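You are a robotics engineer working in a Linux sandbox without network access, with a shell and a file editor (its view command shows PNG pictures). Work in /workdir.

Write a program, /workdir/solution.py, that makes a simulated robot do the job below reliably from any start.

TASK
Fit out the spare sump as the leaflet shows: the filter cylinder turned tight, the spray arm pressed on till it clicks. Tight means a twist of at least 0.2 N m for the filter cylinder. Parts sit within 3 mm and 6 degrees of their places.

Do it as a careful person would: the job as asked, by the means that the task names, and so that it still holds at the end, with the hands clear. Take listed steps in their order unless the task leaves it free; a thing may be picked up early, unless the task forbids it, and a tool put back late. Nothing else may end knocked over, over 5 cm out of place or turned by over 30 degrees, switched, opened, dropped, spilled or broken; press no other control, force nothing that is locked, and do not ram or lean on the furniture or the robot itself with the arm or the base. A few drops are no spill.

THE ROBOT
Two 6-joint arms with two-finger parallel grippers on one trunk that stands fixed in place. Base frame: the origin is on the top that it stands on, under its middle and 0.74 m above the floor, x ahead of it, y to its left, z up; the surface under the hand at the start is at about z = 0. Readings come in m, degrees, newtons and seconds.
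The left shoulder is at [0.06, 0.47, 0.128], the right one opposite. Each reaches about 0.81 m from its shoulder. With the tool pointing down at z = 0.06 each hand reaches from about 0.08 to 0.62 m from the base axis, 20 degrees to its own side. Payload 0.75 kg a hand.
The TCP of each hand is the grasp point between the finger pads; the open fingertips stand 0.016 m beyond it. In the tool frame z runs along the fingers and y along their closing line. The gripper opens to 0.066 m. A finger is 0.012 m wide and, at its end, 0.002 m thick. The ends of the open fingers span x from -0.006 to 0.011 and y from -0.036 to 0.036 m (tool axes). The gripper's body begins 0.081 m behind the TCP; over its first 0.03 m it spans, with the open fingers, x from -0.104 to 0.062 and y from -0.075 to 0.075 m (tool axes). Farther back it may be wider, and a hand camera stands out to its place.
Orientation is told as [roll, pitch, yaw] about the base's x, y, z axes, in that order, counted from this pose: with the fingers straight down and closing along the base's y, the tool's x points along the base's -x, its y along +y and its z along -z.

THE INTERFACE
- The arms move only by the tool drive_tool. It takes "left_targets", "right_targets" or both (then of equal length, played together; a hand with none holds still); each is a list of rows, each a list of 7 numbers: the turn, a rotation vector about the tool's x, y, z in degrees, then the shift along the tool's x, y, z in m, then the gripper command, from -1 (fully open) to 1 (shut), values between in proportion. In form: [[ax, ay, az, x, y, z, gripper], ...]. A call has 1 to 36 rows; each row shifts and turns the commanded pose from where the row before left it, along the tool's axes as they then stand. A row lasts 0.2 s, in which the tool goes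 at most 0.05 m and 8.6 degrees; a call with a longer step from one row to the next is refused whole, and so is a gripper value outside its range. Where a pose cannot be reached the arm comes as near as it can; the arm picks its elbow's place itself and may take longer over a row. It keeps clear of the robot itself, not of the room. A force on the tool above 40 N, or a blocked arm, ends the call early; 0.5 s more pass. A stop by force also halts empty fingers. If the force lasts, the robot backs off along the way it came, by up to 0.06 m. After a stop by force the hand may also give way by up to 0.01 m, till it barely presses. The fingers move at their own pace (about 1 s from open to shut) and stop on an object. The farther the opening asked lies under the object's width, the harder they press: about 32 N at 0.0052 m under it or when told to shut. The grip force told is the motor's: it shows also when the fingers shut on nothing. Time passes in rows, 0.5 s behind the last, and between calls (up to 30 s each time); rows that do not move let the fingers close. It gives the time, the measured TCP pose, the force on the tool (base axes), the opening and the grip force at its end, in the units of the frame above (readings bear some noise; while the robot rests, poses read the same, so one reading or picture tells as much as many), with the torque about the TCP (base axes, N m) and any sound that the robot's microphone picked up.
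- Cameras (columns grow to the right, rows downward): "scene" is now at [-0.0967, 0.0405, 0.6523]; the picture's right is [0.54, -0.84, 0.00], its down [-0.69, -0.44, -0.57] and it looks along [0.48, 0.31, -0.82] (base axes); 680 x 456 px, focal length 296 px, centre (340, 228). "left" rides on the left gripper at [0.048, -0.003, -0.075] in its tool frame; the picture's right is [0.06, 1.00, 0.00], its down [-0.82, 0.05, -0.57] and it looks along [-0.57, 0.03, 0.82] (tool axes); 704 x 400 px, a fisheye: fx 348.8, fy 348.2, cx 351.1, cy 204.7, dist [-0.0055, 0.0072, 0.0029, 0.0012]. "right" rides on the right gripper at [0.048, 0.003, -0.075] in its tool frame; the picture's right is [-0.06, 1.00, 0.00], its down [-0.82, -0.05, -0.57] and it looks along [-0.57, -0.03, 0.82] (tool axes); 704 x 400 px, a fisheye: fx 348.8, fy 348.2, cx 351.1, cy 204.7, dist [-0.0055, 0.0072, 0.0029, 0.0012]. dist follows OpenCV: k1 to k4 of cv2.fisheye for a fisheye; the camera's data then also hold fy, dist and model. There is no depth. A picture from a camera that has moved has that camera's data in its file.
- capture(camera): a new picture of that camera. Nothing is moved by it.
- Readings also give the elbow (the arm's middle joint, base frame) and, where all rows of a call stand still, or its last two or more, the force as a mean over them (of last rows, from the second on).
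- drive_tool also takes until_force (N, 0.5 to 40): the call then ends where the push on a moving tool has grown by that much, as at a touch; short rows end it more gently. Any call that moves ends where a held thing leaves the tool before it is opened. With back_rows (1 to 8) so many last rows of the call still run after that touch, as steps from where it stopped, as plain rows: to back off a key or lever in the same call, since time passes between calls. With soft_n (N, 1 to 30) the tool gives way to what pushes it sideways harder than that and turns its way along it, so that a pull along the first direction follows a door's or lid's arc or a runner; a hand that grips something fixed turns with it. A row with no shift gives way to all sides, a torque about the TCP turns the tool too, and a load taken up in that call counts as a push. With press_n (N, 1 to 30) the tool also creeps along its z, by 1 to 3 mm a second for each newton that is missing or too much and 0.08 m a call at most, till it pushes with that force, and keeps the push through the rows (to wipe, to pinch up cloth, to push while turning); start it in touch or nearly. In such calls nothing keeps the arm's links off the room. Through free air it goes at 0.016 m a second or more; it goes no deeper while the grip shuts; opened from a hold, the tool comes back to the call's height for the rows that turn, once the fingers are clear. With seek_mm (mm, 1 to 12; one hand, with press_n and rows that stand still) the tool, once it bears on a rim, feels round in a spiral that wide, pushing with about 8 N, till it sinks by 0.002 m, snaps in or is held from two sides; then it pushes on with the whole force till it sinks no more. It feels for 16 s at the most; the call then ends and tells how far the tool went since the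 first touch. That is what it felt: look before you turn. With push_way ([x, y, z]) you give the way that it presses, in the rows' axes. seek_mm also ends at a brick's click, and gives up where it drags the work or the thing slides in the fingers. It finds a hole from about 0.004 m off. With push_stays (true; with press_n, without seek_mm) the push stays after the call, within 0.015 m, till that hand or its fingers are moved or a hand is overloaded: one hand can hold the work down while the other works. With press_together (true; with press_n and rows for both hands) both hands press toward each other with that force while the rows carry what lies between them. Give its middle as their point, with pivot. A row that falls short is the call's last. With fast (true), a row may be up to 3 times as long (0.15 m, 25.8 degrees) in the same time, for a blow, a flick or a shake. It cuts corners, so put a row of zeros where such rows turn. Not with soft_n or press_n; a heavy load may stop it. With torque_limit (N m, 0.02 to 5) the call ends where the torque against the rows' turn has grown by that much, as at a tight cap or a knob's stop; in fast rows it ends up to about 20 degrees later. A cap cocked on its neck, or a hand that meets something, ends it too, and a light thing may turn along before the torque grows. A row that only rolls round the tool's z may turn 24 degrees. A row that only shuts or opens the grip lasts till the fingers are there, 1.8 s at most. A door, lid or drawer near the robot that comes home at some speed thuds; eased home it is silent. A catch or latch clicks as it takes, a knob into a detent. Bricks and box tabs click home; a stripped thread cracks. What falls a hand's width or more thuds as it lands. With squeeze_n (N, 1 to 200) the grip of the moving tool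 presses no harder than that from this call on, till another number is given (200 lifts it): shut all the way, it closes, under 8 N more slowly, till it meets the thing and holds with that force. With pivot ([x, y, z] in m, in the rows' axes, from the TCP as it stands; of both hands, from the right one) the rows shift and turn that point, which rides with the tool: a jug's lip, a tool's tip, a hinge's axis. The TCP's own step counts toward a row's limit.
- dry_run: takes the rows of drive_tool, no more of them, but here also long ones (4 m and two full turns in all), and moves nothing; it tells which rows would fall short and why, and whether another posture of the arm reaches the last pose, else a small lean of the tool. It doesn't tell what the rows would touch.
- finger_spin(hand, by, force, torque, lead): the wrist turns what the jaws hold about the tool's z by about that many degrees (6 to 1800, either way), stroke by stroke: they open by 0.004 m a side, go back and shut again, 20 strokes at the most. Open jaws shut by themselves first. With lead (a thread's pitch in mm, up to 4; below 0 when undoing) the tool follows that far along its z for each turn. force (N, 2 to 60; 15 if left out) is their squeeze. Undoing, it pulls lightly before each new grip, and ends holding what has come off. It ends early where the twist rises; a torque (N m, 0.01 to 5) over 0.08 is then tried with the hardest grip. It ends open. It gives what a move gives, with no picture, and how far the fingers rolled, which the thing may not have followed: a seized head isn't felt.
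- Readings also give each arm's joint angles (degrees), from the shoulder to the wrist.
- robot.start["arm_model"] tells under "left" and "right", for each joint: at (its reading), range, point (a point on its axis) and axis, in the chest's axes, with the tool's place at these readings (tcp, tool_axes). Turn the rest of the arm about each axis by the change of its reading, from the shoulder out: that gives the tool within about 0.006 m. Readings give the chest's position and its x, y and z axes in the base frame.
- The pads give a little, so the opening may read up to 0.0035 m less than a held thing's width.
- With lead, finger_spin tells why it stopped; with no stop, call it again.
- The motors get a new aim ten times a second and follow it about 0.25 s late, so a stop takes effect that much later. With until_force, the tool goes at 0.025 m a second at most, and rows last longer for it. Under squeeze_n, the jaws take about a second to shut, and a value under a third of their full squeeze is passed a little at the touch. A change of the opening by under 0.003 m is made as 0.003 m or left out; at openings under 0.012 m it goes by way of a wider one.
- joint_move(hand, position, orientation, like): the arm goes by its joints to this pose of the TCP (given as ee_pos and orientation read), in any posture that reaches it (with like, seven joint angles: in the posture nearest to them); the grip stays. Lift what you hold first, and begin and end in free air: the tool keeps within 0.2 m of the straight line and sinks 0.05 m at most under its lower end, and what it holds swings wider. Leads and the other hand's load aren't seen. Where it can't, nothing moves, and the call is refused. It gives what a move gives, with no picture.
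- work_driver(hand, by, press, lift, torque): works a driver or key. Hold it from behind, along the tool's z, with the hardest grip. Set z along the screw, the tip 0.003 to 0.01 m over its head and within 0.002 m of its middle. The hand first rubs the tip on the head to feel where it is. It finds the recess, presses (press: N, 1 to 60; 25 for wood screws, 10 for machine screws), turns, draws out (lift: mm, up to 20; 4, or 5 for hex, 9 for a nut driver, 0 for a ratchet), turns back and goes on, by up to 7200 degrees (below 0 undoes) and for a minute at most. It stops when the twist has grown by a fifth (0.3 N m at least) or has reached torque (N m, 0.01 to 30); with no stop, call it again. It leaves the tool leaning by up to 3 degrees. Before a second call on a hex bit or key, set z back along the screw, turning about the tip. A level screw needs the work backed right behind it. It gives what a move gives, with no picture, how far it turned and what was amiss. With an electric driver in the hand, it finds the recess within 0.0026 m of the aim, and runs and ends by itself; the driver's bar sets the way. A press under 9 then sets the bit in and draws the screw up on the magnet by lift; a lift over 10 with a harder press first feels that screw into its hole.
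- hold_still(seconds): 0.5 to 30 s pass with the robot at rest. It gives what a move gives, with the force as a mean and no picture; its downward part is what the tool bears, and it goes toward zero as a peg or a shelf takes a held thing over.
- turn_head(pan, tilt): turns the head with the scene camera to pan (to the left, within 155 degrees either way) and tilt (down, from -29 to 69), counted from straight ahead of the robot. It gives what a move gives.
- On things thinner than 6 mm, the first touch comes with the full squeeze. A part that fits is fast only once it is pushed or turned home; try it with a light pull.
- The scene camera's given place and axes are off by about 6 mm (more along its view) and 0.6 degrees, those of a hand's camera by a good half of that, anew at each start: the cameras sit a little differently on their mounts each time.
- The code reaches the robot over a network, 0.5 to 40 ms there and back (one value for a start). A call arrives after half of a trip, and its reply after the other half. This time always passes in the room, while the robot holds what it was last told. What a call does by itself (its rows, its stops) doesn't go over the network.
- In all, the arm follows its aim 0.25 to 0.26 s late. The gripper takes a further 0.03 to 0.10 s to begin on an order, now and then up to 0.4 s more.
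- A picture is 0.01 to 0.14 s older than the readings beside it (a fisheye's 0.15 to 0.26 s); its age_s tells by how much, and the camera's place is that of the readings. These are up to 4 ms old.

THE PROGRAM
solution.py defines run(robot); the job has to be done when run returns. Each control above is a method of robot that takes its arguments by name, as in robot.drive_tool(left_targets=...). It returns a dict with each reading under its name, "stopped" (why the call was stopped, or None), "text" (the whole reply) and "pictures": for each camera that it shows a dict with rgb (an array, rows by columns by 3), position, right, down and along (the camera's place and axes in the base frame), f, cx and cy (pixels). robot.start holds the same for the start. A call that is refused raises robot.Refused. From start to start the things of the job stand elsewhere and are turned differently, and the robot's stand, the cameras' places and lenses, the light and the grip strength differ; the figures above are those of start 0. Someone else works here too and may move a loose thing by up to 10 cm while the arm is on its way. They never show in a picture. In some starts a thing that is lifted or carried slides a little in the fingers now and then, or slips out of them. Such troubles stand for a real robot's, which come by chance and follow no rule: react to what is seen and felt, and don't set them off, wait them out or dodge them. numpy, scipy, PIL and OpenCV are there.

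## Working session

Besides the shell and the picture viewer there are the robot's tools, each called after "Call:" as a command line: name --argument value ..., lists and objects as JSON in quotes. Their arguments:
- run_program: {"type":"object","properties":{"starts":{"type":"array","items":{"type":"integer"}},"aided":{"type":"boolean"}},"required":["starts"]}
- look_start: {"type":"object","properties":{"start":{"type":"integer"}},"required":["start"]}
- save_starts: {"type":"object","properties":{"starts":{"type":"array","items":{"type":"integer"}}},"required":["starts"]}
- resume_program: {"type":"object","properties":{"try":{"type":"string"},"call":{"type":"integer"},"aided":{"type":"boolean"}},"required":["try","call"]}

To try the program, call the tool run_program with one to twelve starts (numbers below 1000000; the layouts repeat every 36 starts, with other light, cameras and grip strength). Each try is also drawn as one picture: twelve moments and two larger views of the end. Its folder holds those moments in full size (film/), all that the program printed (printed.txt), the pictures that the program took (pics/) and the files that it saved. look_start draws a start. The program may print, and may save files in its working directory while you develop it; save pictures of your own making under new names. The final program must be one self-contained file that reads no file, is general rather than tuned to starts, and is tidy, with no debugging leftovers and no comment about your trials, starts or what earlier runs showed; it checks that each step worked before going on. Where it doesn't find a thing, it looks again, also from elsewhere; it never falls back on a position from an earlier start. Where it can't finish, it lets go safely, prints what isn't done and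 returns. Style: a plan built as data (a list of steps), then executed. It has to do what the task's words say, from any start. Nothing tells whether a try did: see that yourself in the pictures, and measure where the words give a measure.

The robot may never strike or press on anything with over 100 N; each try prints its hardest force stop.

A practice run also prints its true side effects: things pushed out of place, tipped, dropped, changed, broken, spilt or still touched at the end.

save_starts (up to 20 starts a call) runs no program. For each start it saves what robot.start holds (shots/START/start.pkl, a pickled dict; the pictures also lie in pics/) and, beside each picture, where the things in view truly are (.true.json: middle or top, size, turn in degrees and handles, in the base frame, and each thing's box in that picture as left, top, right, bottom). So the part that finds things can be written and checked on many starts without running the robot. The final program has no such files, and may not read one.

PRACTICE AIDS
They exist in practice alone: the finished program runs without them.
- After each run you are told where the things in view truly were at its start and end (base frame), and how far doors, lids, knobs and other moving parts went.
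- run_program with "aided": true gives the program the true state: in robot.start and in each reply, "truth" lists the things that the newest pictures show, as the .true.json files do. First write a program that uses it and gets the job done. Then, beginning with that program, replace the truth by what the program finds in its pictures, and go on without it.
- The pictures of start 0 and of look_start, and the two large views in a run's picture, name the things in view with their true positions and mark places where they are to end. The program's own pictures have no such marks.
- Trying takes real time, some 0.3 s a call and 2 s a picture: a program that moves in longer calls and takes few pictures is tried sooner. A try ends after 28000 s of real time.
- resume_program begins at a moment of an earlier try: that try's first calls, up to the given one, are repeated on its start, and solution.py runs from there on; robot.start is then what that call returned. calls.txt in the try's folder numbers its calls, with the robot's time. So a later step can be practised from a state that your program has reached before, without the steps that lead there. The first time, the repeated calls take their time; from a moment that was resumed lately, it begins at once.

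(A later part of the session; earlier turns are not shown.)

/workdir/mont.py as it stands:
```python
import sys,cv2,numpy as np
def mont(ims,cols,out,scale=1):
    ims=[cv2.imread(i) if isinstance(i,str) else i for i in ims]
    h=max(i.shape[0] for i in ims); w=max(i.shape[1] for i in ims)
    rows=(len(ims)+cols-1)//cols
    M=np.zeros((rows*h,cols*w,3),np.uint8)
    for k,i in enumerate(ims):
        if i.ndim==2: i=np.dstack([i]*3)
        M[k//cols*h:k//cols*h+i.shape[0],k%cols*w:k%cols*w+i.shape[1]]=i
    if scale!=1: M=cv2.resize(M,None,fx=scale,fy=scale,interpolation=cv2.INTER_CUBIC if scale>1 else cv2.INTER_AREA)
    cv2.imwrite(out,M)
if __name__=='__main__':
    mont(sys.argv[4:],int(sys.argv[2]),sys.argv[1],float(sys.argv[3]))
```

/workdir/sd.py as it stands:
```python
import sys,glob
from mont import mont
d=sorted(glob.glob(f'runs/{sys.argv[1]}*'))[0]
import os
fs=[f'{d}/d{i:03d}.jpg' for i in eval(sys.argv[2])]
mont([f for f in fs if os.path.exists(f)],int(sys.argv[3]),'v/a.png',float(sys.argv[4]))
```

```bash
cd /workdir && cat src/f_survey.py src/g_plan.py
```

```text
# ---------------------------------------------------------------- the bench

CELL, TILE = 0.004, 0.08
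MAP_X, MAP_Y = np.arange(-0.1, 0.85, CELL), np.arange(-0.9, 0.9, CELL)
TILES = grid(np.arange(0.06, 0.72, TILE), span(0.72, TILE), [0.0])


def best_apart(found, apart):
    """Of these (pose, score) pairs the best at each place, the very best first."""
    kept = []
    for place, score in sorted(found, key=lambda item: -item[1]):
        if all(length(place[:2, 3] - other[:2, 3]) > apart for other, _ in kept):
            kept.append((place, score))
    return kept


def comb(view, shape, tiles, others, turns=UNTURNED):
    """The poses on these tiles of the table at which the shape's edges match, with scores."""
    rough = [view.search(shape, pose(tile), TILE / 2, turns=turns)[0] for tile in tiles]
    turns = yawings(np.pi / 2, 10 * DEG) if shape is BASKET else UNTURNED
    return best_apart([view.search(shape, place, 0.006, turns=turns, others=others)[0]
                       for place, _ in best_apart(rough, 0.01)[:16]], max(0.02, shape.radius))


class Survey:
    """One picture from the head: where the table is bare and where things may be."""

    def __init__(self, picture):
        self.view = View(picture)
        red, green, blue = np.moveaxis(np.log(cv2.GaussianBlur(self.view.rgb, (0, 0), 0.8) + 4), 2, 0)
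        tints = np.dstack([red - blue, red - 2 * green + blue, green])
        middle = grid(np.arange(0.05, 0.5, 0.01), span(0.35, 0.01), [0])
        wood = np.median(tints[self.view.index(self.view.project(middle))], 0)
        warmth, redness, light = np.moveaxis(tints - wood, 2, 0)
        self.bare = (warmth > -0.17) & (warmth < 0.5) & (abs(redness) < 0.2) & (light > -1.1)

    def sample(self, mask, points):
        return (mask & self.view.usable)[self.view.index(self.view.project(points))]

    def find(self, shape, others):
        """The shape's likely poses on the table with their scores, the best first."""
        if shape in (SUMP, SCREEN, SPRAY_ARM):
            turns = yawings(4 * DEG, DEG) if shape is SPRAY_ARM else yawings(np.pi, 6 * DEG)
            return best_apart([self.view.search(shape, place, 0.012, turns=turns, others=others)[0]
                               for place in self.blobs(shape)], 0.03)
        patch = grid(span(TILE, CELL), span(TILE, CELL), [0.0])
        tiles = [tile for tile in TILES if 0.05 < self.sample(self.bare, tile + patch).mean() < 0.999]
        return comb(self.view, shape, tiles, others, yawings(2 * DEG * (shape is LEAFLET), 2 * DEG))

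    def blobs(self, shape):
        """The poses at which a large shape's outline best fits something that isn't table."""
        height = {SUMP: DISH_FLOOR, SCREEN: 0.001, SPRAY_ARM: 0.012}[shape]
        taken = self.sample(~self.bare, grid(MAP_X, MAP_Y, [height])).reshape(len(MAP_X), -1)
        steps = span(shape.radius + 0.02, CELL)
        yaws = np.arange(0, np.pi, 5 * DEG) if shape is SPRAY_ARM else [0.0]
        scores = []
        for yaw in yaws:
            distance = shape.distance(upright(0, 0, 0, yaw), grid(steps, steps, [height]))
            inside, beside = distance <= 0, abs(distance - 0.009) < 0.006
            outline = (inside / inside.sum() - beside / beside.sum()).reshape(len(steps), -1)
            scores.append(cv2.filter2D(taken.astype(np.float32), -1, outline))
        best = np.max(scores, 0)
        peaks = np.argwhere(best == maximum_filter(best, 9))
        return [upright(MAP_X[i], MAP_Y[j], 0, yaws[np.argmax([score[i, j] for score in scores])])
                for i, j in peaks[np.argsort(-best[tuple(peaks.T)])[:10]]]

    def clutter(self, things):
        """Points that whatever is neither table nor one of these things might take up."""
        known = np.zeros(self.bare.shape, np.uint8)
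        for shape, place in things:
            pixels = self.view.project(carry(place, shape.corners)).round().astype(np.int32)
            cv2.fillConvexPoly(known, cv2.convexHull(pixels), 1)
        unknown = ~self.bare & (cv2.dilate(known, np.ones((9, 9), np.uint8)) == 0)
        unknown = cv2.morphologyEx(unknown.astype(np.uint8), cv2.MORPH_OPEN, np.ones((3, 3))) > 0
        columns = grid(MAP_X[::2], MAP_Y[::2], np.arange(0.0, 0.2, 0.01)).reshape(-1, 20, 3)
        return columns[np.cumprod(self.sample(unknown, columns), 1) > 0]


class Bench:
    """What is known to stand where, kept in line with what the working hand last saw."""

    def __init__(self):
        self.leaflets = []
        self.places = {}
        self.fitted = []
        self.empty_spots = []    # (shape, x and y in the survey) where a hand found nothing
        self.clutter = None
        self.shift = np.zeros(3)

    def things(self, without=None):
        return ([(LEAFLET, place) for place in self.leaflets]
                + [(shape, place) for shape, place in self.places.items() if shape is not without])

    def update(self, survey):
        """Find the leaflets, the sump and the loose parts in a picture from the head."""
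        survey.view.camera[:3, 3] += self.shift
        self.leaflets = [place for place, score in survey.find(LEAFLET, []) if score > 0.5]
        self.places = {shape: place for shape, place in self.places.items()
                       if shape is SUMP or shape in self.fitted}
        for shape in (SUMP, SCREEN, SPRAY_ARM, CYLINDER, BASKET, RING):
            if shape not in self.places and (shape is SUMP or SUMP in self.places):
                self.choose(shape, survey.find(shape, self.things()))
        self.clutter = cKDTree(survey.clutter(self.things()) - self.shift)

    def choose(self, shape, found):
        """Note the likeliest of these (pose, score) pairs, if any is likely at all."""
        def merit(place, score):
            far = 0.0 if shape is SUMP else length(place[:2, 3] - self.places[SUMP][:2, 3])
            tried = sum(length(place[:3, 3] - self.shift - spot) < 0.03
                        for other, spot in self.empty_spots if other is shape)
            inside = any(other.distance(spot, place[None, :3, 3] + UP * 0.005) < 0.008
                         for other, spot in self.things())
            return score - 0.5 * max(0.0, far - 0.3) - 0.15 * tried - inside

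        best = max(found, key=lambda item: merit(*item), default=None)
        if best is not None and merit(*best) > 0.55:
            self.places[shape] = best[0]

    def found_at(self, shape, place):
        """Note a pose that a hand saw. A small difference is the hand's, so all else goes along."""
        step = (place[:3, 3] - self.places[shape][:3, 3]) * (1, 1, 0)
        if shape is not SUMP:
            step *= min(1.0, 0.02 / (length(step) + 1e-9))
        self.shift = self.shift + step
        self.leaflets = [pose(step) @ leaflet for leaflet in self.leaflets]
        self.places = {other: pose(step) @ before for other, before in self.places.items()}
        self.places[shape] = place

    def missed_at(self, shape):
        self.empty_spots.append((shape, self.places.pop(shape)[:3, 3] - self.shift))

    def distances(self, points, without=None):
        """How far each point is from the nearest thing, up to 0.1 m."""
        nearest = np.minimum(self.clutter.query(points - self.shift, distance_upper_bound=0.1)[0], 0.1)
        for shape, place in self.things(without):
            close = length(points[:, :2] - place[:2, 3]) < shape.radius + 0.1
            if close.any():
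                nearest[close] = np.minimum(nearest[close], shape.distance(place, points[close]))
        return nearest

    def crowding(self, arm, joints, gap, without=None, load=None):
        """A cost that grows steeply as the arm at this posture comes near anything."""
        points, radii = arm.room_taken(joints, gap, load)
        clear = self.distances(points, without) - radii
        clear[:len(HAND_POINTS)] = np.minimum(clear, points[:, 2])[:len(HAND_POINTS)]
        return 4 * np.exp(-np.sort(clear)[:8] / 0.006).mean()
# ---------------------------------------------------------------- choosing grasps and ways

ALL_ROUND = np.arange(-180, 180, 15) * DEG
TILTS = np.array([0, 6, -6, 12, -12, 20, -20, 30, 38]) * DEG
STAND_OFFS = (0.10, 0.05, 0.025)    # from how far a part is looked at before it is taken
SHIFT_COST = 2.5                    # for putting a part down elsewhere and taking it anew
STEEP = 25 * DEG                    # a hand tilted this far doesn't set a part in
HOPELESS = 60.0


@dataclass
class Grip:
    """A pair of faces by which a part can be held."""
    middle: tuple
    width: float
    opening: float
    yaws: np.ndarray = None    # of the hand, in the part's frame; any if None
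    cost: float = 0.0
    sets_in: bool = True       # whether the part can go into its seat in this grip


@dataclass
class Part:
    shape: Shape
    seat: np.ndarray    # where it belongs, in the sump's frame
    clear: float        # the height of its foot at which it passes over its guide
    mouth: float        # the height of its foot at the last edge that it can catch on
    grips: list
    play: float = 0.003    # how far above its seat it may come to rest when it is set in


@dataclass
class Hold:
    """One way of taking a part."""
    arm: Arm
    grip: Grip
    tool: np.ndarray    # in the part's frame
    cost: float

    def load(self, shape):
        return Load(shape, inverse(self.tool), self.grip.width)


def either_way(*degrees):
    return np.radians([yaw + half for yaw in degrees for half in (0, 180)])


PARTS = {part.shape: part for part in (
    Part(SCREEN, upright(0, 0, DISH_FLOOR), SPINDLE_TOP, RIM_TOP,
         [Grip((SPINDLE_X, 0, 0.013), 0.0456, 0.064)]),
    Part(CYLINDER, upright(BORE_X, 0, 0.024), RIM_TOP, DISH_FLOOR + 0.002,
         [Grip((0, 0, 0.059), 0.056, WIDEST)], play=0.006),
    Part(BASKET, upright(BORE_X, 0, 0.055), 0.092, 0.092,
         [Grip((0, 0, 0.051), 0.0106, 0.03, either_way(0)),
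          Grip((0, 0, 0.051), 0.039, 0.056, either_way(90), cost=1.0),
          Grip((0, 0, 0.0395), 0.051, WIDEST, cost=1.5, sets_in=False)]),
    Part(RING, upright(SPINDLE_X, 0, SHOULDER), SPINDLE_TOP, SPINDLE_TOP,
         [Grip((0, 0, 0.010), 0.0365, 0.054)]),
    Part(SPRAY_ARM, upright(SPINDLE_X, 0, 0.128), SPINDLE_TOP, SPINDLE_TOP,
         [Grip((0, 0, 0.012), 0.0483, 0.062, either_way(-20, -10, 0, 10, 20)),
          Grip((0, 0, 0.0245), 0.0483, 0.062, either_way(45, 60, 75, 90, 105, 120, 135), cost=1.0)],
         play=0.008),
)}


class Planner:
    """Weighs poses by how far the arm must stretch and how near it comes to things."""

    def __init__(self, bench):
        self.bench = bench

    def cost(self, arm, tools, gap, without):
        worst = 0.0
        for tool in tools:
            joints = arm.linkage.posture(tool)
            if joints is None:
                return np.inf
            stretch = (max(0.0, 55 * DEG - joints[ELBOW]) / (15 * DEG)) ** 2
            worst = max(worst, stretch + self.bench.crowding(arm, joints, gap, without))
        return worst

    def holds(self, arm, shape):
        """The ways in which this arm can take the part, the easiest first."""
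        place, holds = self.bench.places[shape], []
        for grip in PARTS[shape].grips:
            yaws = ALL_ROUND if grip.yaws is None else grip.yaws
            for yaw, tilt in grid(yaws, TILTS):
                tool = pose(grip.middle, hand_axes(yaw, tilt)) @ inverse(pose(PAD_MIDDLE))
                approach = [backed(place @ tool, distance) for distance in (0, *STAND_OFFS[:2])]
                cost = grip.cost + (tilt / (20 * DEG)) ** 2
                cost += self.cost(arm, approach, grip.opening, shape)
                if cost < HOPELESS:
                    holds.append(Hold(arm, grip, tool, cost))
        return sorted(holds, key=lambda hold: hold.cost)

    def seating(self, arm, load):
        """The turn about the vertical with which the held part is best set in, and its cost."""
        part = PARTS[load.shape]
        yaws = np.arange(0, 2 * np.pi, load.shape.period or 15 * DEG)
        costs = []
        for yaw in yaws:
            tool = self.bench.places[SUMP] @ part.seat @ upright(0, 0, 0, yaw) @ inverse(load.place)
            above = raised(tool, part.clear + 0.025 - part.seat[2, 3])
            costs.append(self.cost(arm, [above, raised(tool, 0.012), backed(tool, 0.06)],
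                                   min(WIDEST, load.width + 0.012), load.shape))
        return yaws[np.argmin(costs)], min(costs)

    def choose_hold(self, shape, fitter, arms):
        """How to take the part, and whether it can go to its seat in that hold."""
        holds = self.holds(fitter, shape)
        best, least = None, HOPELESS
        for hold in holds:
            if hold.cost < least and hold.grip.sets_in and lean_of(hold.tool @ pose(axes=TOOL_DOWN)) < STEEP:
                cost = hold.cost + self.seating(fitter, hold.load(shape))[1] / 2
                if cost < least:
                    best, least = hold, cost
        if least > SHIFT_COST:
            holds += [hold for arm in arms if arm is not fitter for hold in self.holds(arm, shape)]
            if not holds:
                raise Trouble(f"neither hand can get at the {shape.name}")
            easiest = min(holds, key=lambda hold: hold.cost)
            if easiest.cost + SHIFT_COST < least or best is None:
                return easiest, False
        return best, True

    def free_spot(self, arm, load, fitter):
        """A pose on bare table where the arm can put its load and the fitter can take it."""
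        shape, now = load.shape, arm.tool @ load.place
        foot = np.concatenate([shape.corners * (share, share, 0) + UP * 0.01 for share in (1, 0.5)])
        spots = []
        for x, y, yaw in grid(np.arange(0.1, 0.5, 0.02), span(0.48, 0.02), ALL_ROUND[::2]):
            place = upright(x, y, 0, yaw)
            tool = place @ inverse(load.place)
            far = [length(point[:2, 3] - hand.linkage.shoulder[:2])
                   for point, hand in ((backed(tool, WRIST_BEHIND), arm), (tool, fitter))]
            if 0.2 < min(far) and max(far) < 0.6:
                way = length(place[:2, 3] - now[:2, 3]) + 0.1 * abs(wrapped(yaw - yaw_of(now)))
                spots.append((place, 2 * way + (max(0.0, max(far) - 0.45) / 0.07) ** 2))
        best, least = None, HOPELESS
        for place, cost in sorted(spots, key=lambda spot: spot[1]):
            if cost < least:
                cost += 20 * np.exp(-self.bench.distances(carry(place, foot), shape).min() / 0.01)
            if cost < min(least, 10):
                tool = place @ inverse(load.place)
                cost += self.cost(arm, [tool, backed(tool, 0.06)], WIDEST, shape)
                if cost < least:
                    best, least = place, cost
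        if best is None:
            raise Trouble(f"there is no free spot for the {shape.name}")
        return best

    def route(self, arm, goal):
        """Close-set postures that lead the hand and its load to the goal, clear of things."""
        end = arm.linkage.posture(goal)
        if end is None:
            raise Trouble(f"the {arm.side} arm can't reach that far")
        without = arm.load and arm.load.shape
        gap = max(arm.gap, arm.opening)

        def crowding(path):
            return sum(self.bench.crowding(arm, joints, gap, without, arm.load) for joints in path)

        def via(tool, height, inward):
            step = unit((arm.linkage.shoulder - tool[:3, 3]) * (1, 1, 0)) * inward
            return arm.linkage.posture(nudged(tool, np.r_[step[:2], max(0, height - tool[2, 3]), 0, 0, 0]))

        enough = min(1.5 * crowding([arm.joints, end]), 1.0) + 0.3
        top = max(arm.tool[2, 3], goal[2, 3])
        detours = [(top + lift, *inward) for lift in (0.0, 0.04, 0.08, 0.13, 0.19)
                   for inward in ((0, 0), (0.1, 0), (0, 0.1), (0.1, 0.1), (0.2, 0.2))]
        best = arm.sweep([end])
        least = crowding(best)
        for height, first, second in sorted(detours, key=lambda way: 2 * way[0] + way[1] + way[2]):
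            if least < enough:
                break
            postures = [via(arm.tool, height, first), via(goal, height, second), end]
            if all(joints is not None for joints in postures):
                path = arm.sweep(postures)
                if (cost := crowding(path)) < least:
                    best, least = path, cost
        return best

    def stroke(self, arm, axis):
        """The hand's yaws, in the order of a clockwise turn, for the longest free stroke."""
        costs = np.array([self.cost(arm, [axis @ pose(axes=hand_axes(yaw))], WIDEST, CYLINDER)
                          for yaw in ALL_ROUND])
        runs = [(np.arange(0, -count, -1) + first) % len(costs)
                for first in range(len(costs)) for count in (4, 6, 8)]
        wrists = [[arm.linkage.posture(axis @ pose(axes=hand_axes(ALL_ROUND[i])))[5] for i in run]
                  if np.isfinite(costs[run]).all() else [0, np.pi] for run in runs]
        worth = [costs[run].max() - 0.2 * len(run) if abs(np.diff(wrist)).max() < 1 else np.inf
                 for run, wrist in zip(runs, wrists)]
        if min(worth) > HOPELESS:
            raise Trouble("there is no room to turn the filter cylinder")
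        return ALL_ROUND[runs[np.argmin(worth)]]
```

```bash
cd /workdir && cat exp/trace.py && grep -n "in the right hand\|blocked\|passed its limit" runs/025_start14/log.txt | cut -c1-200
```

```text
import pickle, traceback, time, functools
np.set_printoptions(linewidth=200,suppress=True)
LOG=open('log.txt','w'); FITS=[]; NPIC=[0]; CALLS=[0]; TRUTH={}
def say(*a): print(*a,file=LOG,flush=True)
U=np.array([1e3,1e3,1e3,57.3,57.3,57.3])
def fmt(t): return 'None' if t is None else f"{(t[:3,3]*1e3).round(1)} z{(np.degrees(t[:2,2])).round(1)} yaw{np.degrees(yaw_of(t)):.1f}"
class Rec:
    def __init__(s,robot): s.r=robot; s.start=robot.start; s.Refused=robot.Refused; s.k=0
    def __getattr__(s,name):
        def call(**k):
            r=getattr(s.r,name)(**k); CALLS[0]+=1
            for t in r.get('truth') or []:
                if isinstance(t,dict) and 'name' in t: TRUTH[t['name'].replace('short ','')]=(CALLS[0],t['centre'],t['yaw'],t['tilt'])
            extra=[l for l in r['text'].split('\n') if l and not l.startswith(('left_','right_','chest','head pan','t:','right joints','left joints','stops so far','stopped in'))]
            if name=='drive_tool' and (extra or r['stopped']): say(f'  #{CALLS[0]}',r['stopped'],extra)
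            if name=='capture' and k['camera']=='scene': s.k+=1; pickle.dump(r['pictures']['scene'],open(f'scene{s.k}.pkl','wb'))
            return r
        return call
def draw(view,shape,place,others,tag):
    FITS.append((tag,view.rgb.astype(np.uint8),view.camera,view.focal,view.centre,view.fisheye,np.packbits(view.usable),[(shape.name,place,[(o.name,p) for o,p in others])]))
    im=np.clip((view.rgb[:,:,::-1]/255.)**.75*255,0,255).astype(np.uint8).copy()
    im[~view.usable]=(im[~view.usable]*.7+(40,0,0)).astype(np.uint8)
    e,px,n=view.shown_edges(shape,place,others)
    for u,v in px[view.usable[view.index(px)]]: cv2.circle(im,(int(u*4),int(v*4)),4,(0,255,0),-1,cv2.LINE_AA,2)
    cv2.putText(im,f"{NPIC[0]} {tag}",(5,20),0,0.7,(0,255,255),2); cv2.imwrite(f'd{NPIC[0]:03d}.jpg',im); NPIC[0]+=1
def wrap(cls,name,after=None,before=None):
    f=getattr(cls,name)
    @functools.wraps(f)
    def g(*a,**k):
        c=before(*a,**k) if before else None
        r=f(*a,**k)
        if after: after(r,c,*a,**k)
        return r
    setattr(cls,name,g)
    for s in PLAN:
        if s.skill is f: s.skill=g
def tr(sh):
    t=TRUTH.get(sh.name); return '' if t is None or t[0]<CALLS[0]-1 else f' T{t[1:]}'
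PEND=[]
def _refine(r,c,v,shape,place,doubt,others=(),expected=None,**k): PEND.append((r,v,shape,place,doubt,others,expected,v.camera.copy()))
def flush(*a,**k):
    if not PEND: return
    r,v,shape,place,doubt,others,expected,cam=max(PEND,key=lambda x:x[0].count*(1.15 if x is PEND[0] else 1)); PEND.clear()
    if shape.name!='fingers': draw(v,shape,r.pose,others,f'{shape.name} {r.support:.2f}'); FITS[-1]+=((expected,doubt),)
    if shape.name!='fingers' or r.support<.8: say(f'    d{NPIC[0]-1} #{CALLS[0]} {shape.name[-8:]} {r.support:.2f} n{r.count}',(offset(place if expected is None else expected,r.pose)*U).round(1),tr(shape))
wrap(View,'refine',_refine)
wrap(Arm,'learn',None,flush)
for n in ('locate','measure_load','find_mount'): wrap(Arm,n,flush)
wrap(Job,'inspect',flush)
wrap(Arm,'learn',lambda r,c,a,*x,**k: say('      ->',fmt(r),'slack',np.degrees(a.slack).round(1)))
wrap(Arm,'measure_load',lambda r,c,a,*x: say('    load slide',None if r is None else (offset(a.load.place,r)*U).round(1),'gap',a.gap))
ZS=[]
def _low0(a,*x,**k): ZS.clear(); return a.tool[2,3]
wrap(Arm,'move',lambda r,c,a,*x,**k: ZS.append(f'{a.tool[2,3]*1e3:.0f}:{a.force[2]:.0f}'))
wrap(Arm,'lower',lambda r,c,a,line,floor,*x,**k: say(f'   #{CALLS[0]} lower {c*1e3:.0f}>{floor*1e3:.0f}',r,' '.join(ZS[-5:]),'F',a.force,'off',(offset(line,a.tool)*U).round(1)[:2],'' if a.load is None else f'foot {(a.tool@a.load.place)[2,3]*1e3:.1f}',tr(a.load.shape) if a.load else ''),_low0)
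wrap(Arm,'settle',lambda r,c,a,t,*x: say(f'   #{CALLS[0]} settle({CALLS[0]-c})',(offset(t,a.tool)*U).round(1)),lambda *a:CALLS[0])
wrap(Arm,'set_opening',lambda r,c,a,o: say(f'   #{CALLS[0]} open',o,a.gap,'F',a.force,a.torque,fmt(a.tool)))
def _hold(r,c,p,sh,*a):
    h=r[0]; T=p.bench.places[sh]@h.tool; say(f' #{CALLS[0]} HOLD {sh.name} {h.arm.side} direct={r[1]} w{h.grip.width} z{h.grip.middle[2]} yaw{np.degrees(wrapped(np.arctan2(T[1,1],T[0,1])-np.pi/2)):.0f} tilt{-np.degrees(np.arcsin(T[2,0])):.0f} cost{h.cost:.1f} at',fmt(p.bench.places[sh]))
wrap(Planner,'choose_hold',_hold)
wrap(Planner,'free_spot',lambda r,*a: say(' SPOT',fmt(r)))
wrap(Planner,'stroke',lambda r,*a: say(' STROKE',np.degrees(r).round()))
wrap(Planner,'route',lambda r,c,p,a,g: say(f'  #{CALLS[0]} route {a.side} n{len(r)} to',(g[:3,3]*1e3).round(),'worst %.1f'%max(p.bench.crowding(a,j,max(a.gap,a.opening),a.load and a.load.shape,a.load) for j in r)))
wrap(Bench,'update',lambda r,c,b,s: say(f' #{CALLS[0]} SURVEY',[(sh.name.split()[-1][:4],*(p[:2,3]*1e3).round().astype(int).tolist(),int(np.degrees(yaw_of(p)))) for sh,p in b.things()]))
wrap(Job,'inspect',lambda r,c,j,sh: say('  INSPECT',sh.name,fmt(r)))
wrap(Job,'travel',lambda r,c,j,a,g: say('     arrived',(offset(g,a.tool)*U).round(1)))
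def _drive(r,c,a,steps,**o):
    if VERBOSE[0] or o: say(f'    #{CALLS[0]} drive {len(steps)}',fmt(a.tool),'F',a.force,a.torque)
VERBOSE=[False]; wrap(Arm,'drive',_drive)
wrap(Job,'twist',lambda r,c,j,m: say('  TWIST',None if r is None else round(r/DEG),'of',round(m/DEG),'z',round(j.fitter.tool[2,3]*1e3,1)))
for n in ('twist','press_home'): wrap(Job,n,lambda *a: VERBOSE.__setitem__(0,False),lambda *a: VERBOSE.__setitem__(0,True))
for n in ('get_bearings','fit','tighten','press_home','put_down','set_in','recover','take'):
    wrap(Job,n,None,lambda j,*a,n=n: say(f'== #{CALLS[0]} {time.process_time():.0f}s {n}',*[x.name for x in a if isinstance(x,Shape)]))
_print=print
def print(*a,**k):
    if 'file' not in k: _print('!!',*a,file=LOG,flush=True)
    _print(*a,**k)
_run=run
def run(robot):
    try: _run(Rec(robot))
    except Exception: say(traceback.format_exc()); raise
    finally: pickle.dump(FITS,open('fits.pkl','wb'))
76:!! Trouble as I try to lay the flat filter screen into the sump: something is in the right hand's way.
119:  #155 stopped in row 2 (right hand): the arm was blocked; the commanded pose is now the measured one []
120:!! Trouble as I try to lay the flat filter screen into the sump: the right arm was stopped (stopped in row 2 (right hand): the arm was blocked; the commanded pose is now the measured one).
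289:  #354 stopped in row 4 (right hand): the force on the tool passed its limit at 44 N (the readings are from after the stop); the commanded pose is now the measured one []
290:!! Trouble as I try to put the bearing ring over the spindle: the right arm was stopped (stopped in row 4 (right hand): the force on the tool passed its limit at 44 N (the readings are from after 
```

```bash
cd /workdir && sed -n '1,135p' runs/025_start14/log.txt | grep -v "^      ->" | cut -c1-210
```

```text
== #0 1s get_bearings
 #5 SURVEY [('leaf', 501, 617, 0), ('leaf', 510, -61, 0), ('leaf', 417, -599, 0), ('sump', 313, -64, -90), ('scre', 280, 152, -18), ('arm', 192, -219, 172), ('cyli', 416, -196, 0), ('bask', 322, -313, -50), ('r
  #5 route right n21 to [292. -98. 220.] worst 0.0
     arrived [-3.7 -1.7 -6.4 -1.5  0.3  0.6]
    d0 #8 sump 0.92 n187 [-4.5  1.6  2.6  1.9  2.7 -5.2] 
  #8 route right n11 to [ 337. -108.  200.] worst 0.0
     arrived [ 1.4 -3.7 -3.2 -0.1 -0.  -0.7]
    d1 #11 sump 0.90 n185 [0.1 3.1 0.4 0.3 0.3 0.1] 
  #11 route right n22 to [283. -72. 190.] worst 0.0
     arrived [ 2.5  1.1  3.8  0.4 -0.4  0.6]
    d2 #14 sump 0.99 n195 [-2.9 -1.4  0.2 -0.1  0.2 -0.2] 
== #14 18s fit flat filter screen
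 #14 HOLD flat filter screen left direct=False w0.0456 z0.013 yaw162 tilt-0 cost0.0 at [289.3 145.2   0. ] z[0. 0.] yaw-18.0
  #14 route right n22 to [ 260. -540.  300.] worst 0.0
     arrived [-3.7 -2.2 -0.4  1.1 -0.3 -0.4]
  #15 route left n40 to [248. 159. 121.] worst 0.0
     arrived [ 1.4  4.9 -1.2  0.9 -0.2  0.3]
    d3 #19 r screen 0.85 n154 [ 1.3 -1.9  0.3  2.2 -0.6 -3.3]  T([0.287, 0.153, 0.011], -22.0, 0)
== #19 27s take flat filter screen
    d4 #22 r screen 0.86 n148 [-1.6 -1.8 -0.8  2.3 -0.3 -3.2]  T([0.287, 0.153, 0.011], -22.0, 0)
    d5 #25 r screen 0.95 n154 [ 0.1 -0.7  1.   0.6 -0.1 -0.6]  T([0.287, 0.153, 0.011], -22.0, 0)
   #27 settle(2) [-0.6 -0.2  0.6 -0.1 -0.1 -0.2]
   #29 settle(0) [-0.2  0.2 -0.9 -0.  -0.  -0.1]
   #30 open 0.0 0.046 F [-0.8  2.4  3.3] [-0.36 -0.05 -0.06] [258.6 165.7  20.7] z[-0.3  0.3] yaw-22.2
    d5 #32 fingers 0.72 n58 [ 1.6 -0.  -4.   0.2 -0.   0. ] 
    d6 #32 r screen 0.99 n128 [ 0.6 -0.8  0.1  0.4 -0.2 -1. ]  T([0.287, 0.154, 0.011], -22.0, 0)
== #33 28s put_down
 SPOT [160. 120.   0.] z[0. 0.] yaw90.0
  #33 route left n25 to [160.  77.  60.] worst 0.0
     arrived [ 2.   0.7 -0.   0.1 -0.6  0.1]
    d7 #36 r screen 0.95 n123 [-0.  -0.   0.1  0.2 -0.1 -0. ]  T([0.151, 0.125, 0.051], 91.0, 0)
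    load slide [-0.  -0.  -0.1 -0.1  0.2  0. ] gap 0.046
   #43 lower 37>5 True 29:-0 27:1 23:2 22:2 19:11 F [ 0.2  1.1 11.4] off [-0.1 -2.2] foot -0.5  T([0.148, 0.122, 0.011], 91.0, 0)
   #45 open 0.057999999999999996 0.0581 F [ 1.  -3.9 -1.8] [-0.05  0.03 -0.03] [158.7  76.7  18.7] z[ 0.5 -0.4] yaw90.8
 #46 HOLD flat filter screen right direct=True w0.0456 z0.013 yaw-45 tilt-6 cost0.2 at [159.2 118.8   0. ] z[0. 0.] yaw89.9
  #46 route left n25 to [260. 540. 300.] worst 0.0
     arrived [-0.4  2.5 -4.1 -1.5 -0.4 -0.1]
  #47 route right n32 to [169.  69. 120.] worst 0.0
     arrived [ -4.6  -5.5 -12.2  -1.8  -0.3   0.6]
    d8 #50 r screen 0.80 n154 [-0.8  0.3  1.2  0.   0.1 -0.4]  T([0.148, 0.123, 0.011], 91.0, 0)
== #50 33s take flat filter screen
    d9 #53 r screen 0.80 n156 [ 0.3 -0.2  0.2 -0.1  0.2 -0.3]  T([0.148, 0.123, 0.011], 91.0, 0)
    d10 #56 r screen 0.86 n157 [-0.2  0.3  0.2 -0.2  0.2 -0.1]  T([0.148, 0.123, 0.011], 91.0, 0)
   #64 settle(8) [ 0.7 -0.3 -1.4 -0.2 -0.1 -0. ]
   #66 settle(0) [-0.5 -0.5 -0.5 -0.1 -0.1  0.1]
   #67 open 0.0 0.0448 F [-0.7 -0.8  4.5] [ 0.   -0.14  0.02] [152.3  76.   18.5] z[-4.3  3.6] yaw134.7
    d11 #69 r screen 0.93 n134 [-0.2  0.9  0.5  0.1 -0.  -0.4]  T([0.146, 0.122, 0.011], 90.0, 0)
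== #70 34s set_in
  #70 route right n50 to [321. -26. 188.] worst 0.0
     arrived [ 1.  -0.3  2.6  0.6  0.5 -0.2]
    d12 #74 r screen 0.84 n121 [ 0.3  0.  -0.1 -0.   0.3  0.7]  T([0.322, -0.065, 0.183], -90.0, 1)
    load slide [ 0.2 -0.3  0.1 -0.2 -0.2 -0.7] gap 0.0448
    d13 #74 sump 1.00 n43 [-0.5  0.1 -0.2  0.  -0.2  0. ] 
    d14 #77 r screen 0.85 n123 [ 0.5  0.  -0.1  0.   0.4  0.8]  T([0.321, -0.063, 0.163], -90.0, 0)
    load slide [ 0.3 -0.3  0.1 -0.2 -0.3 -0.8] gap 0.0448
    d15 #77 sump 0.54 n23 [ 0.1  1.5  0.9  0.2 -0.4  0.6] 
   #78 settle(1) [ 0.7  0.7  0.7 -0.1  0.2  0. ]
   #89 lower 170>107 False 131:2 123:2 115:-0 110:1 103:1 F [2.1 2.7 0.9] off [ 0.1 -0.3] foot 85.3  T([0.32, -0.064, 0.095], -90.0, 1)
    d16 #91 r screen 0.56 n55 [ 7.5 -9.6  1.5  7.6  8.1 -0.4]  T([0.32, -0.064, 0.095], -90.0, 1)
    load slide [ 12.1   1.5  -0.3  -0.4 -11.1   0.5] gap 0.0448
    d17 #91 sump 1.00 n40 [-0.3  0.5 -0.1  0.4  0.3 -0. ] 
!! Trouble as I try to lay the flat filter screen into the sump: something is in the right hand's way.
== #95 37s recover
== #96 37s put_down
 SPOT [140. 120.   0.] z[0. 0.] yaw60.0
  #96 route right n51 to [124.  67.  48.] worst 0.2
     arrived [-31.   15.9  13.6   2.6  -0.6   3.7]
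    d18 #100 r screen 0.81 n138 [  2.8 -10.9 -10.9  -0.3   0.6  -0.2]  T([0.104, 0.128, 0.055], 64.0, 2)
    load slide [-14.2  -1.1   6.6   0.5  -0.1   0.4] gap 0.0448
   #108 lower 30>3 True 23:1 21:0 18:4 18:5 18:8 F [-1.6 -7.9  7.9] off [-0.3 -0.9] foot 0.1  T([0.136, 0.122, 0.011], 61.0, 0)
   #110 open 0.0568 0.0566 F [1.9 6.2 0.1] [-0.03  0.06  0.  ] [122.9  77.2  18.1] z[-4.2 16.1] yaw106.3
== #111 43s fit flat filter screen
 #111 HOLD flat filter screen right direct=True w0.0456 z0.013 yaw-60 tilt-6 cost0.1 at [139.9 119.5   0. ] z[0. 0.] yaw60.0
  #111 route right n5 to [127.  73. 120.] worst 0.0
     arrived [ 1.9 -0.6 -2.1  0.1  0.3 -0.6]
    d19 #114 r screen 0.81 n166 [ 0.5 -0.4 -0.1  0.1  0.1 -0. ]  T([0.133, 0.121, 0.011], 60.0, 0)
== #114 46s take flat filter screen
    d20 #117 r screen 0.83 n172 [ 0.3  0.3  0.1 -0.   0.1 -0.2]  T([0.133, 0.121, 0.011], 60.0, 0)
    d21 #120 r screen 0.87 n169 [-0.3 -0.1  0.  -0.1  0.  -0.1]  T([0.133, 0.121, 0.011], 60.0, 0)
   #121 settle(1) [-0.6  0.2 -1.3 -0.1 -0.1  0.1]
   #123 settle(0) [-1.2  0.6  1.1  0.3  0.  -0.2]
   #124 open 0.0 0.046 F [0.6 0.4 3.5] [-0.1   0.04  0.06] [117.6  79.6  20.3] z[-2.5  5.3] yaw119.8
    d22 #126 r screen 0.91 n148 [-0.2  0.2  0.2 -0.  -0.  -0.1]  T([0.132, 0.12, 0.011], 60.0, 0)
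== #127 47s set_in
  #127 route right n55 to [320. -28. 190.] worst 0.0
     arrived [ 0.3 -1.5 -0.9  0.4  0.7 -0.3]
    d23 #131 r screen 0.77 n126 [ 0.2 -0.1  0.  -0.1  0.1  0.3]  T([0.32, -0.066, 0.18], -90.0, 1)
    load slide [ 0.2 -0.  -0.  -0.1 -0.  -0.3] gap 0.046
    d24 #131 sump 1.00 n55 [ 0.5 -0.2  0.   0.  -0.   0. ] 
    d25 #134 r screen 0.82 n131 [ 0.4 -0.  -0.1 -0.   0.3  0.8]  T([0.32, -0.063, 0.165], -89.0, 1)
    load slide [ 0.3 -0.2  0.1 -0.1 -0.3 -0.8] gap 0.046
    d26 #134 sump 0.69 n35 [ 0.6  0.7  1.3 -0.1 -0.3  0.2] 
   #136 settle(2) [-0.1  0.5  0.2  0.1 -0.  -0.1]
   #147 lower 172>110 False 133:1 131:1 118:-1 115:2 105:0 F [3.3 7.3 0.4] off [ 0.2 -0.1] foot 84.6  T([0.321, -0.064, 0.095], -90.0, 1)
    d27 #149 r screen 0.50 n65 [11.2 -2.4 -7.7  7.4 11.4  0.4]  T([0.321, -0.064, 0.095], -90.0, 1)
    load slide [ 10.   -3.6   8.9   0.7 -13.5  -0.4] gap 0.046
    d28 #149 sump 0.65 n46 [-0.8  0.3 -0.4  0.3  0.4 -0.1] 
  #155 stopped in row 2 (right hand): the arm was blocked; the commanded pose is now the measured one []
!! Trouble as I try to lay the flat filter screen into the sump: the right arm was stopped (stopped in row 2 (right hand): the arm was blocked; the commanded pose is now the measured one).
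== #155 50s recover
== #156 50s put_down
 SPOT [140. 120.   0.] z[0. 0.] yaw60.0
  #156 route right n51 to [132.  70.  59.] worst 0.0
     arrived [-1.7  4.6  2.1  0.3 -0.6  0.7]
    d29 #160 r screen 0.89 n166 [ 9.7 -9.6  0.5  1.1 -0.4 -0.5]  T([0.144, 0.118, 0.053], 61.0, 2)
    load slide [-12.3   3.6  -4.8  -1.    0.7   0.2] gap 0.046
   #166 lower 31>4 True 30:0 24:-1 20:0 19:4 20:6 F [ 1.  -1.4  6.1] off [-0.4 -0.2] foot 0.7  T([0.136, 0.123, 0.011], 61.0, 0)
   #168 open 0.057999999999999996 0.0581 F [-0.3  1.3 -1. ] [ 0.09  0.03 -0.01] [120.9  77.7  19.3] z[-8.9 15.8] yaw120.0
== #169 56s fit flat filter screen
 #169 HOLD flat filter screen right direct=True w0.0456 z0.013 yaw-60 tilt-6 cost0.1 at [139.4 118.8   0. ] z[0. 0.] yaw59.9
  #169 route right n5 to [126.  72. 120.] worst 0.0
     arrived [-0.5  0.9 -1.2 -0.1  0.1 -0.1]
    d30 #172 r screen 0.81 n165 [-0.1 -0.4 -0.1  0.1 -0.   0.2]  T([0.136, 0.122, 0.011], 61.0, 0)
```

```bash
cd /workdir && sed -n '272,310p' runs/025_start14/log.txt | cut -c1-230; ls runs/025_start14 | grep -v "^d[0-9]"
```

```text
    d62 #328 sump 1.00 n35 [-0.2  0.3  0.1  0.   0.   0. ] 
      -> [323.1 -68.6   0.1] z[ 0. -0.] yaw-90.1 slack [ 0.6  0.6 -0.4 -3.6 -0.1 -4.2]
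   #330 settle(2) [-0.3  0.3 -0.7 -0.1 -0.1 -0. ]
   #334 lower 157>148 False 154:2 152:2 149:1 147:2 F [0.3 1.1 1.8] off [-0.6  0.7] foot 87.4  T([0.319, -0.105, 0.116], -89.0, 1)
   #344 lower 147>107 True 120:1 120:1 115:1 114:6 114:12 F [-1.1  0.1 12.4] off [1.4 0.9] foot 54.6  T([0.321, -0.105, 0.083], -90.0, 1)
   #346 open 0.022600000000000002 0.0228 F [1.1 1.4 0.5] [-0.02  0.06 -0.01] [ 324.6 -111.7  114.3] z[-0.3 -1.3] yaw90.2
    d63 #349 sump 1.00 n44 [-0.1 -0.   0.4  0.   0.   0. ] 
      -> [323.2 -68.9   0.4] z[ 0. -0.] yaw-90.1 slack [ 0.6  0.6 -0.4 -3.6 -0.1 -4.2]
    d64 #349 r basket 0.93 n110 [ 0.8 -0.1 -0.1 -0.3  0.2  0.6]  T([0.321, -0.105, 0.083], -90.0, 0)
  INSPECT strainer basket [40.1  0.8 54.9] z[-0.3  0.2] yaw0.6
== #349 83s fit bearing ring
 #349 HOLD bearing ring right direct=True w0.0365 z0.01 yaw30 tilt12 cost6.1 at [ 621.3 -324.9    0. ] z[0. 0.] yaw0.0
  #349 route right n37 to [ 604. -335.  116.] worst 2.0
     arrived [ 7.5  7.5 25.3  2.5 -3.2 -0.2]
    d65 #353 ing ring 0.84 n36 [-0.1 -0.9  0.7 -0.   0.  -0. ]  T([0.622, -0.327, 0.006], 128.0, 0)
      -> [ 621.2 -335.1    0.6] z[0. 0.] yaw0.0 slack [ 0.6  0.6 -0.4 -3.6 -0.1 -4.2]
== #353 84s take bearing ring
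  #354 stopped in row 4 (right hand): the force on the tool passed its limit at 44 N (the readings are from after the stop); the commanded pose is now the measured one []
!! Trouble as I try to put the bearing ring over the spindle: the right arm was stopped (stopped in row 4 (right hand): the force on the tool passed its limit at 44 N (the readings are from after the stop); the commanded pose is n
== #354 84s recover
   #355 open 0.066 0.0657 F [2.9 0.2 1.4] [-0.06  0.03  0.03] [ 628.8 -327.9  137.1] z[18.4  9.1] yaw-149.0
== #356 84s fit bearing ring
 #356 HOLD bearing ring right direct=True w0.0365 z0.01 yaw30 tilt12 cost6.1 at [ 621.2 -335.1    0. ] z[0. 0.] yaw0.0
  #356 route right n4 to [ 604. -345.  116.] worst 2.1
     arrived [-0.2  2.4 -0.2 -0.   0.4 -0.1]
    d66 #359 ing ring 0.79 n57 [-1.7 -0.2 -0.5 -0.   0.1 -0. ]  T([0.622, -0.327, 0.006], 128.0, 0)
      -> [ 621.6 -335.3   -0.5] z[0.1 0. ] yaw0.0 slack [ 0.6  0.6 -0.4 -3.6 -0.1 -4.2]
== #359 85s take bearing ring
    d67 #362 ing ring 0.85 n60 [ 0.2  0.2 -1.3 -0.   0.1  0. ]  T([0.622, -0.327, 0.006], 128.0, 0)
      -> [ 621.7 -335.1   -1.3] z[0.1 0. ] yaw0.0 slack [ 0.6  0.6 -0.3 -3.6 -0.2 -4.2]
    d68 #365 ing ring 0.83 n58 [-0.   0.4 -2.  -0.1  0.1 -0.1]  T([0.622, -0.327, 0.006], 128.0, 0)
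      -> [ 621.6 -334.8   -1.9] z[0.  0.1] yaw-0.1 slack [ 0.6  0.6 -0.3 -3.6 -0.2 -4.2]
   #365 settle(0) [-0.1 -0.1  0.3 -0.  -0.   0.4]
   #367 settle(0) [-0.5 -0.8 -1.2 -0.2  0.2 -0. ]
   #368 open 0.0 0.0365 F [-7.8 -2.3  4. ] [ 0.32 -0.09  0.15] [ 622.5 -334.6   15. ] z[9.8 5.6] yaw-150.1
    d69 #370 ing ring 0.71 n40 [ 1.5 -0.  -0.4 -0.1  0.1  0.1]  T([0.622, -0.328, 0.006], 128.0, 0)
      -> [ 622.  -334.8   -2.3] z[0.2 0.2] yaw0.1 slack [ 0.6  0.6 -0.3 -3.6 -0.2 -4.2]
== #371 85s set_in
  #371 route right n34 to [323. -29. 187.] worst 3.1
calls.txt
film
film.png
fits.pkl
log.txt
pics
printed.txt
scene1.pkl
solution.py
```

```bash
cd /workdir && python3 sd.py 025_start14 "[14,16,27,65]" 2 1.0
```

```text
(no output)
```

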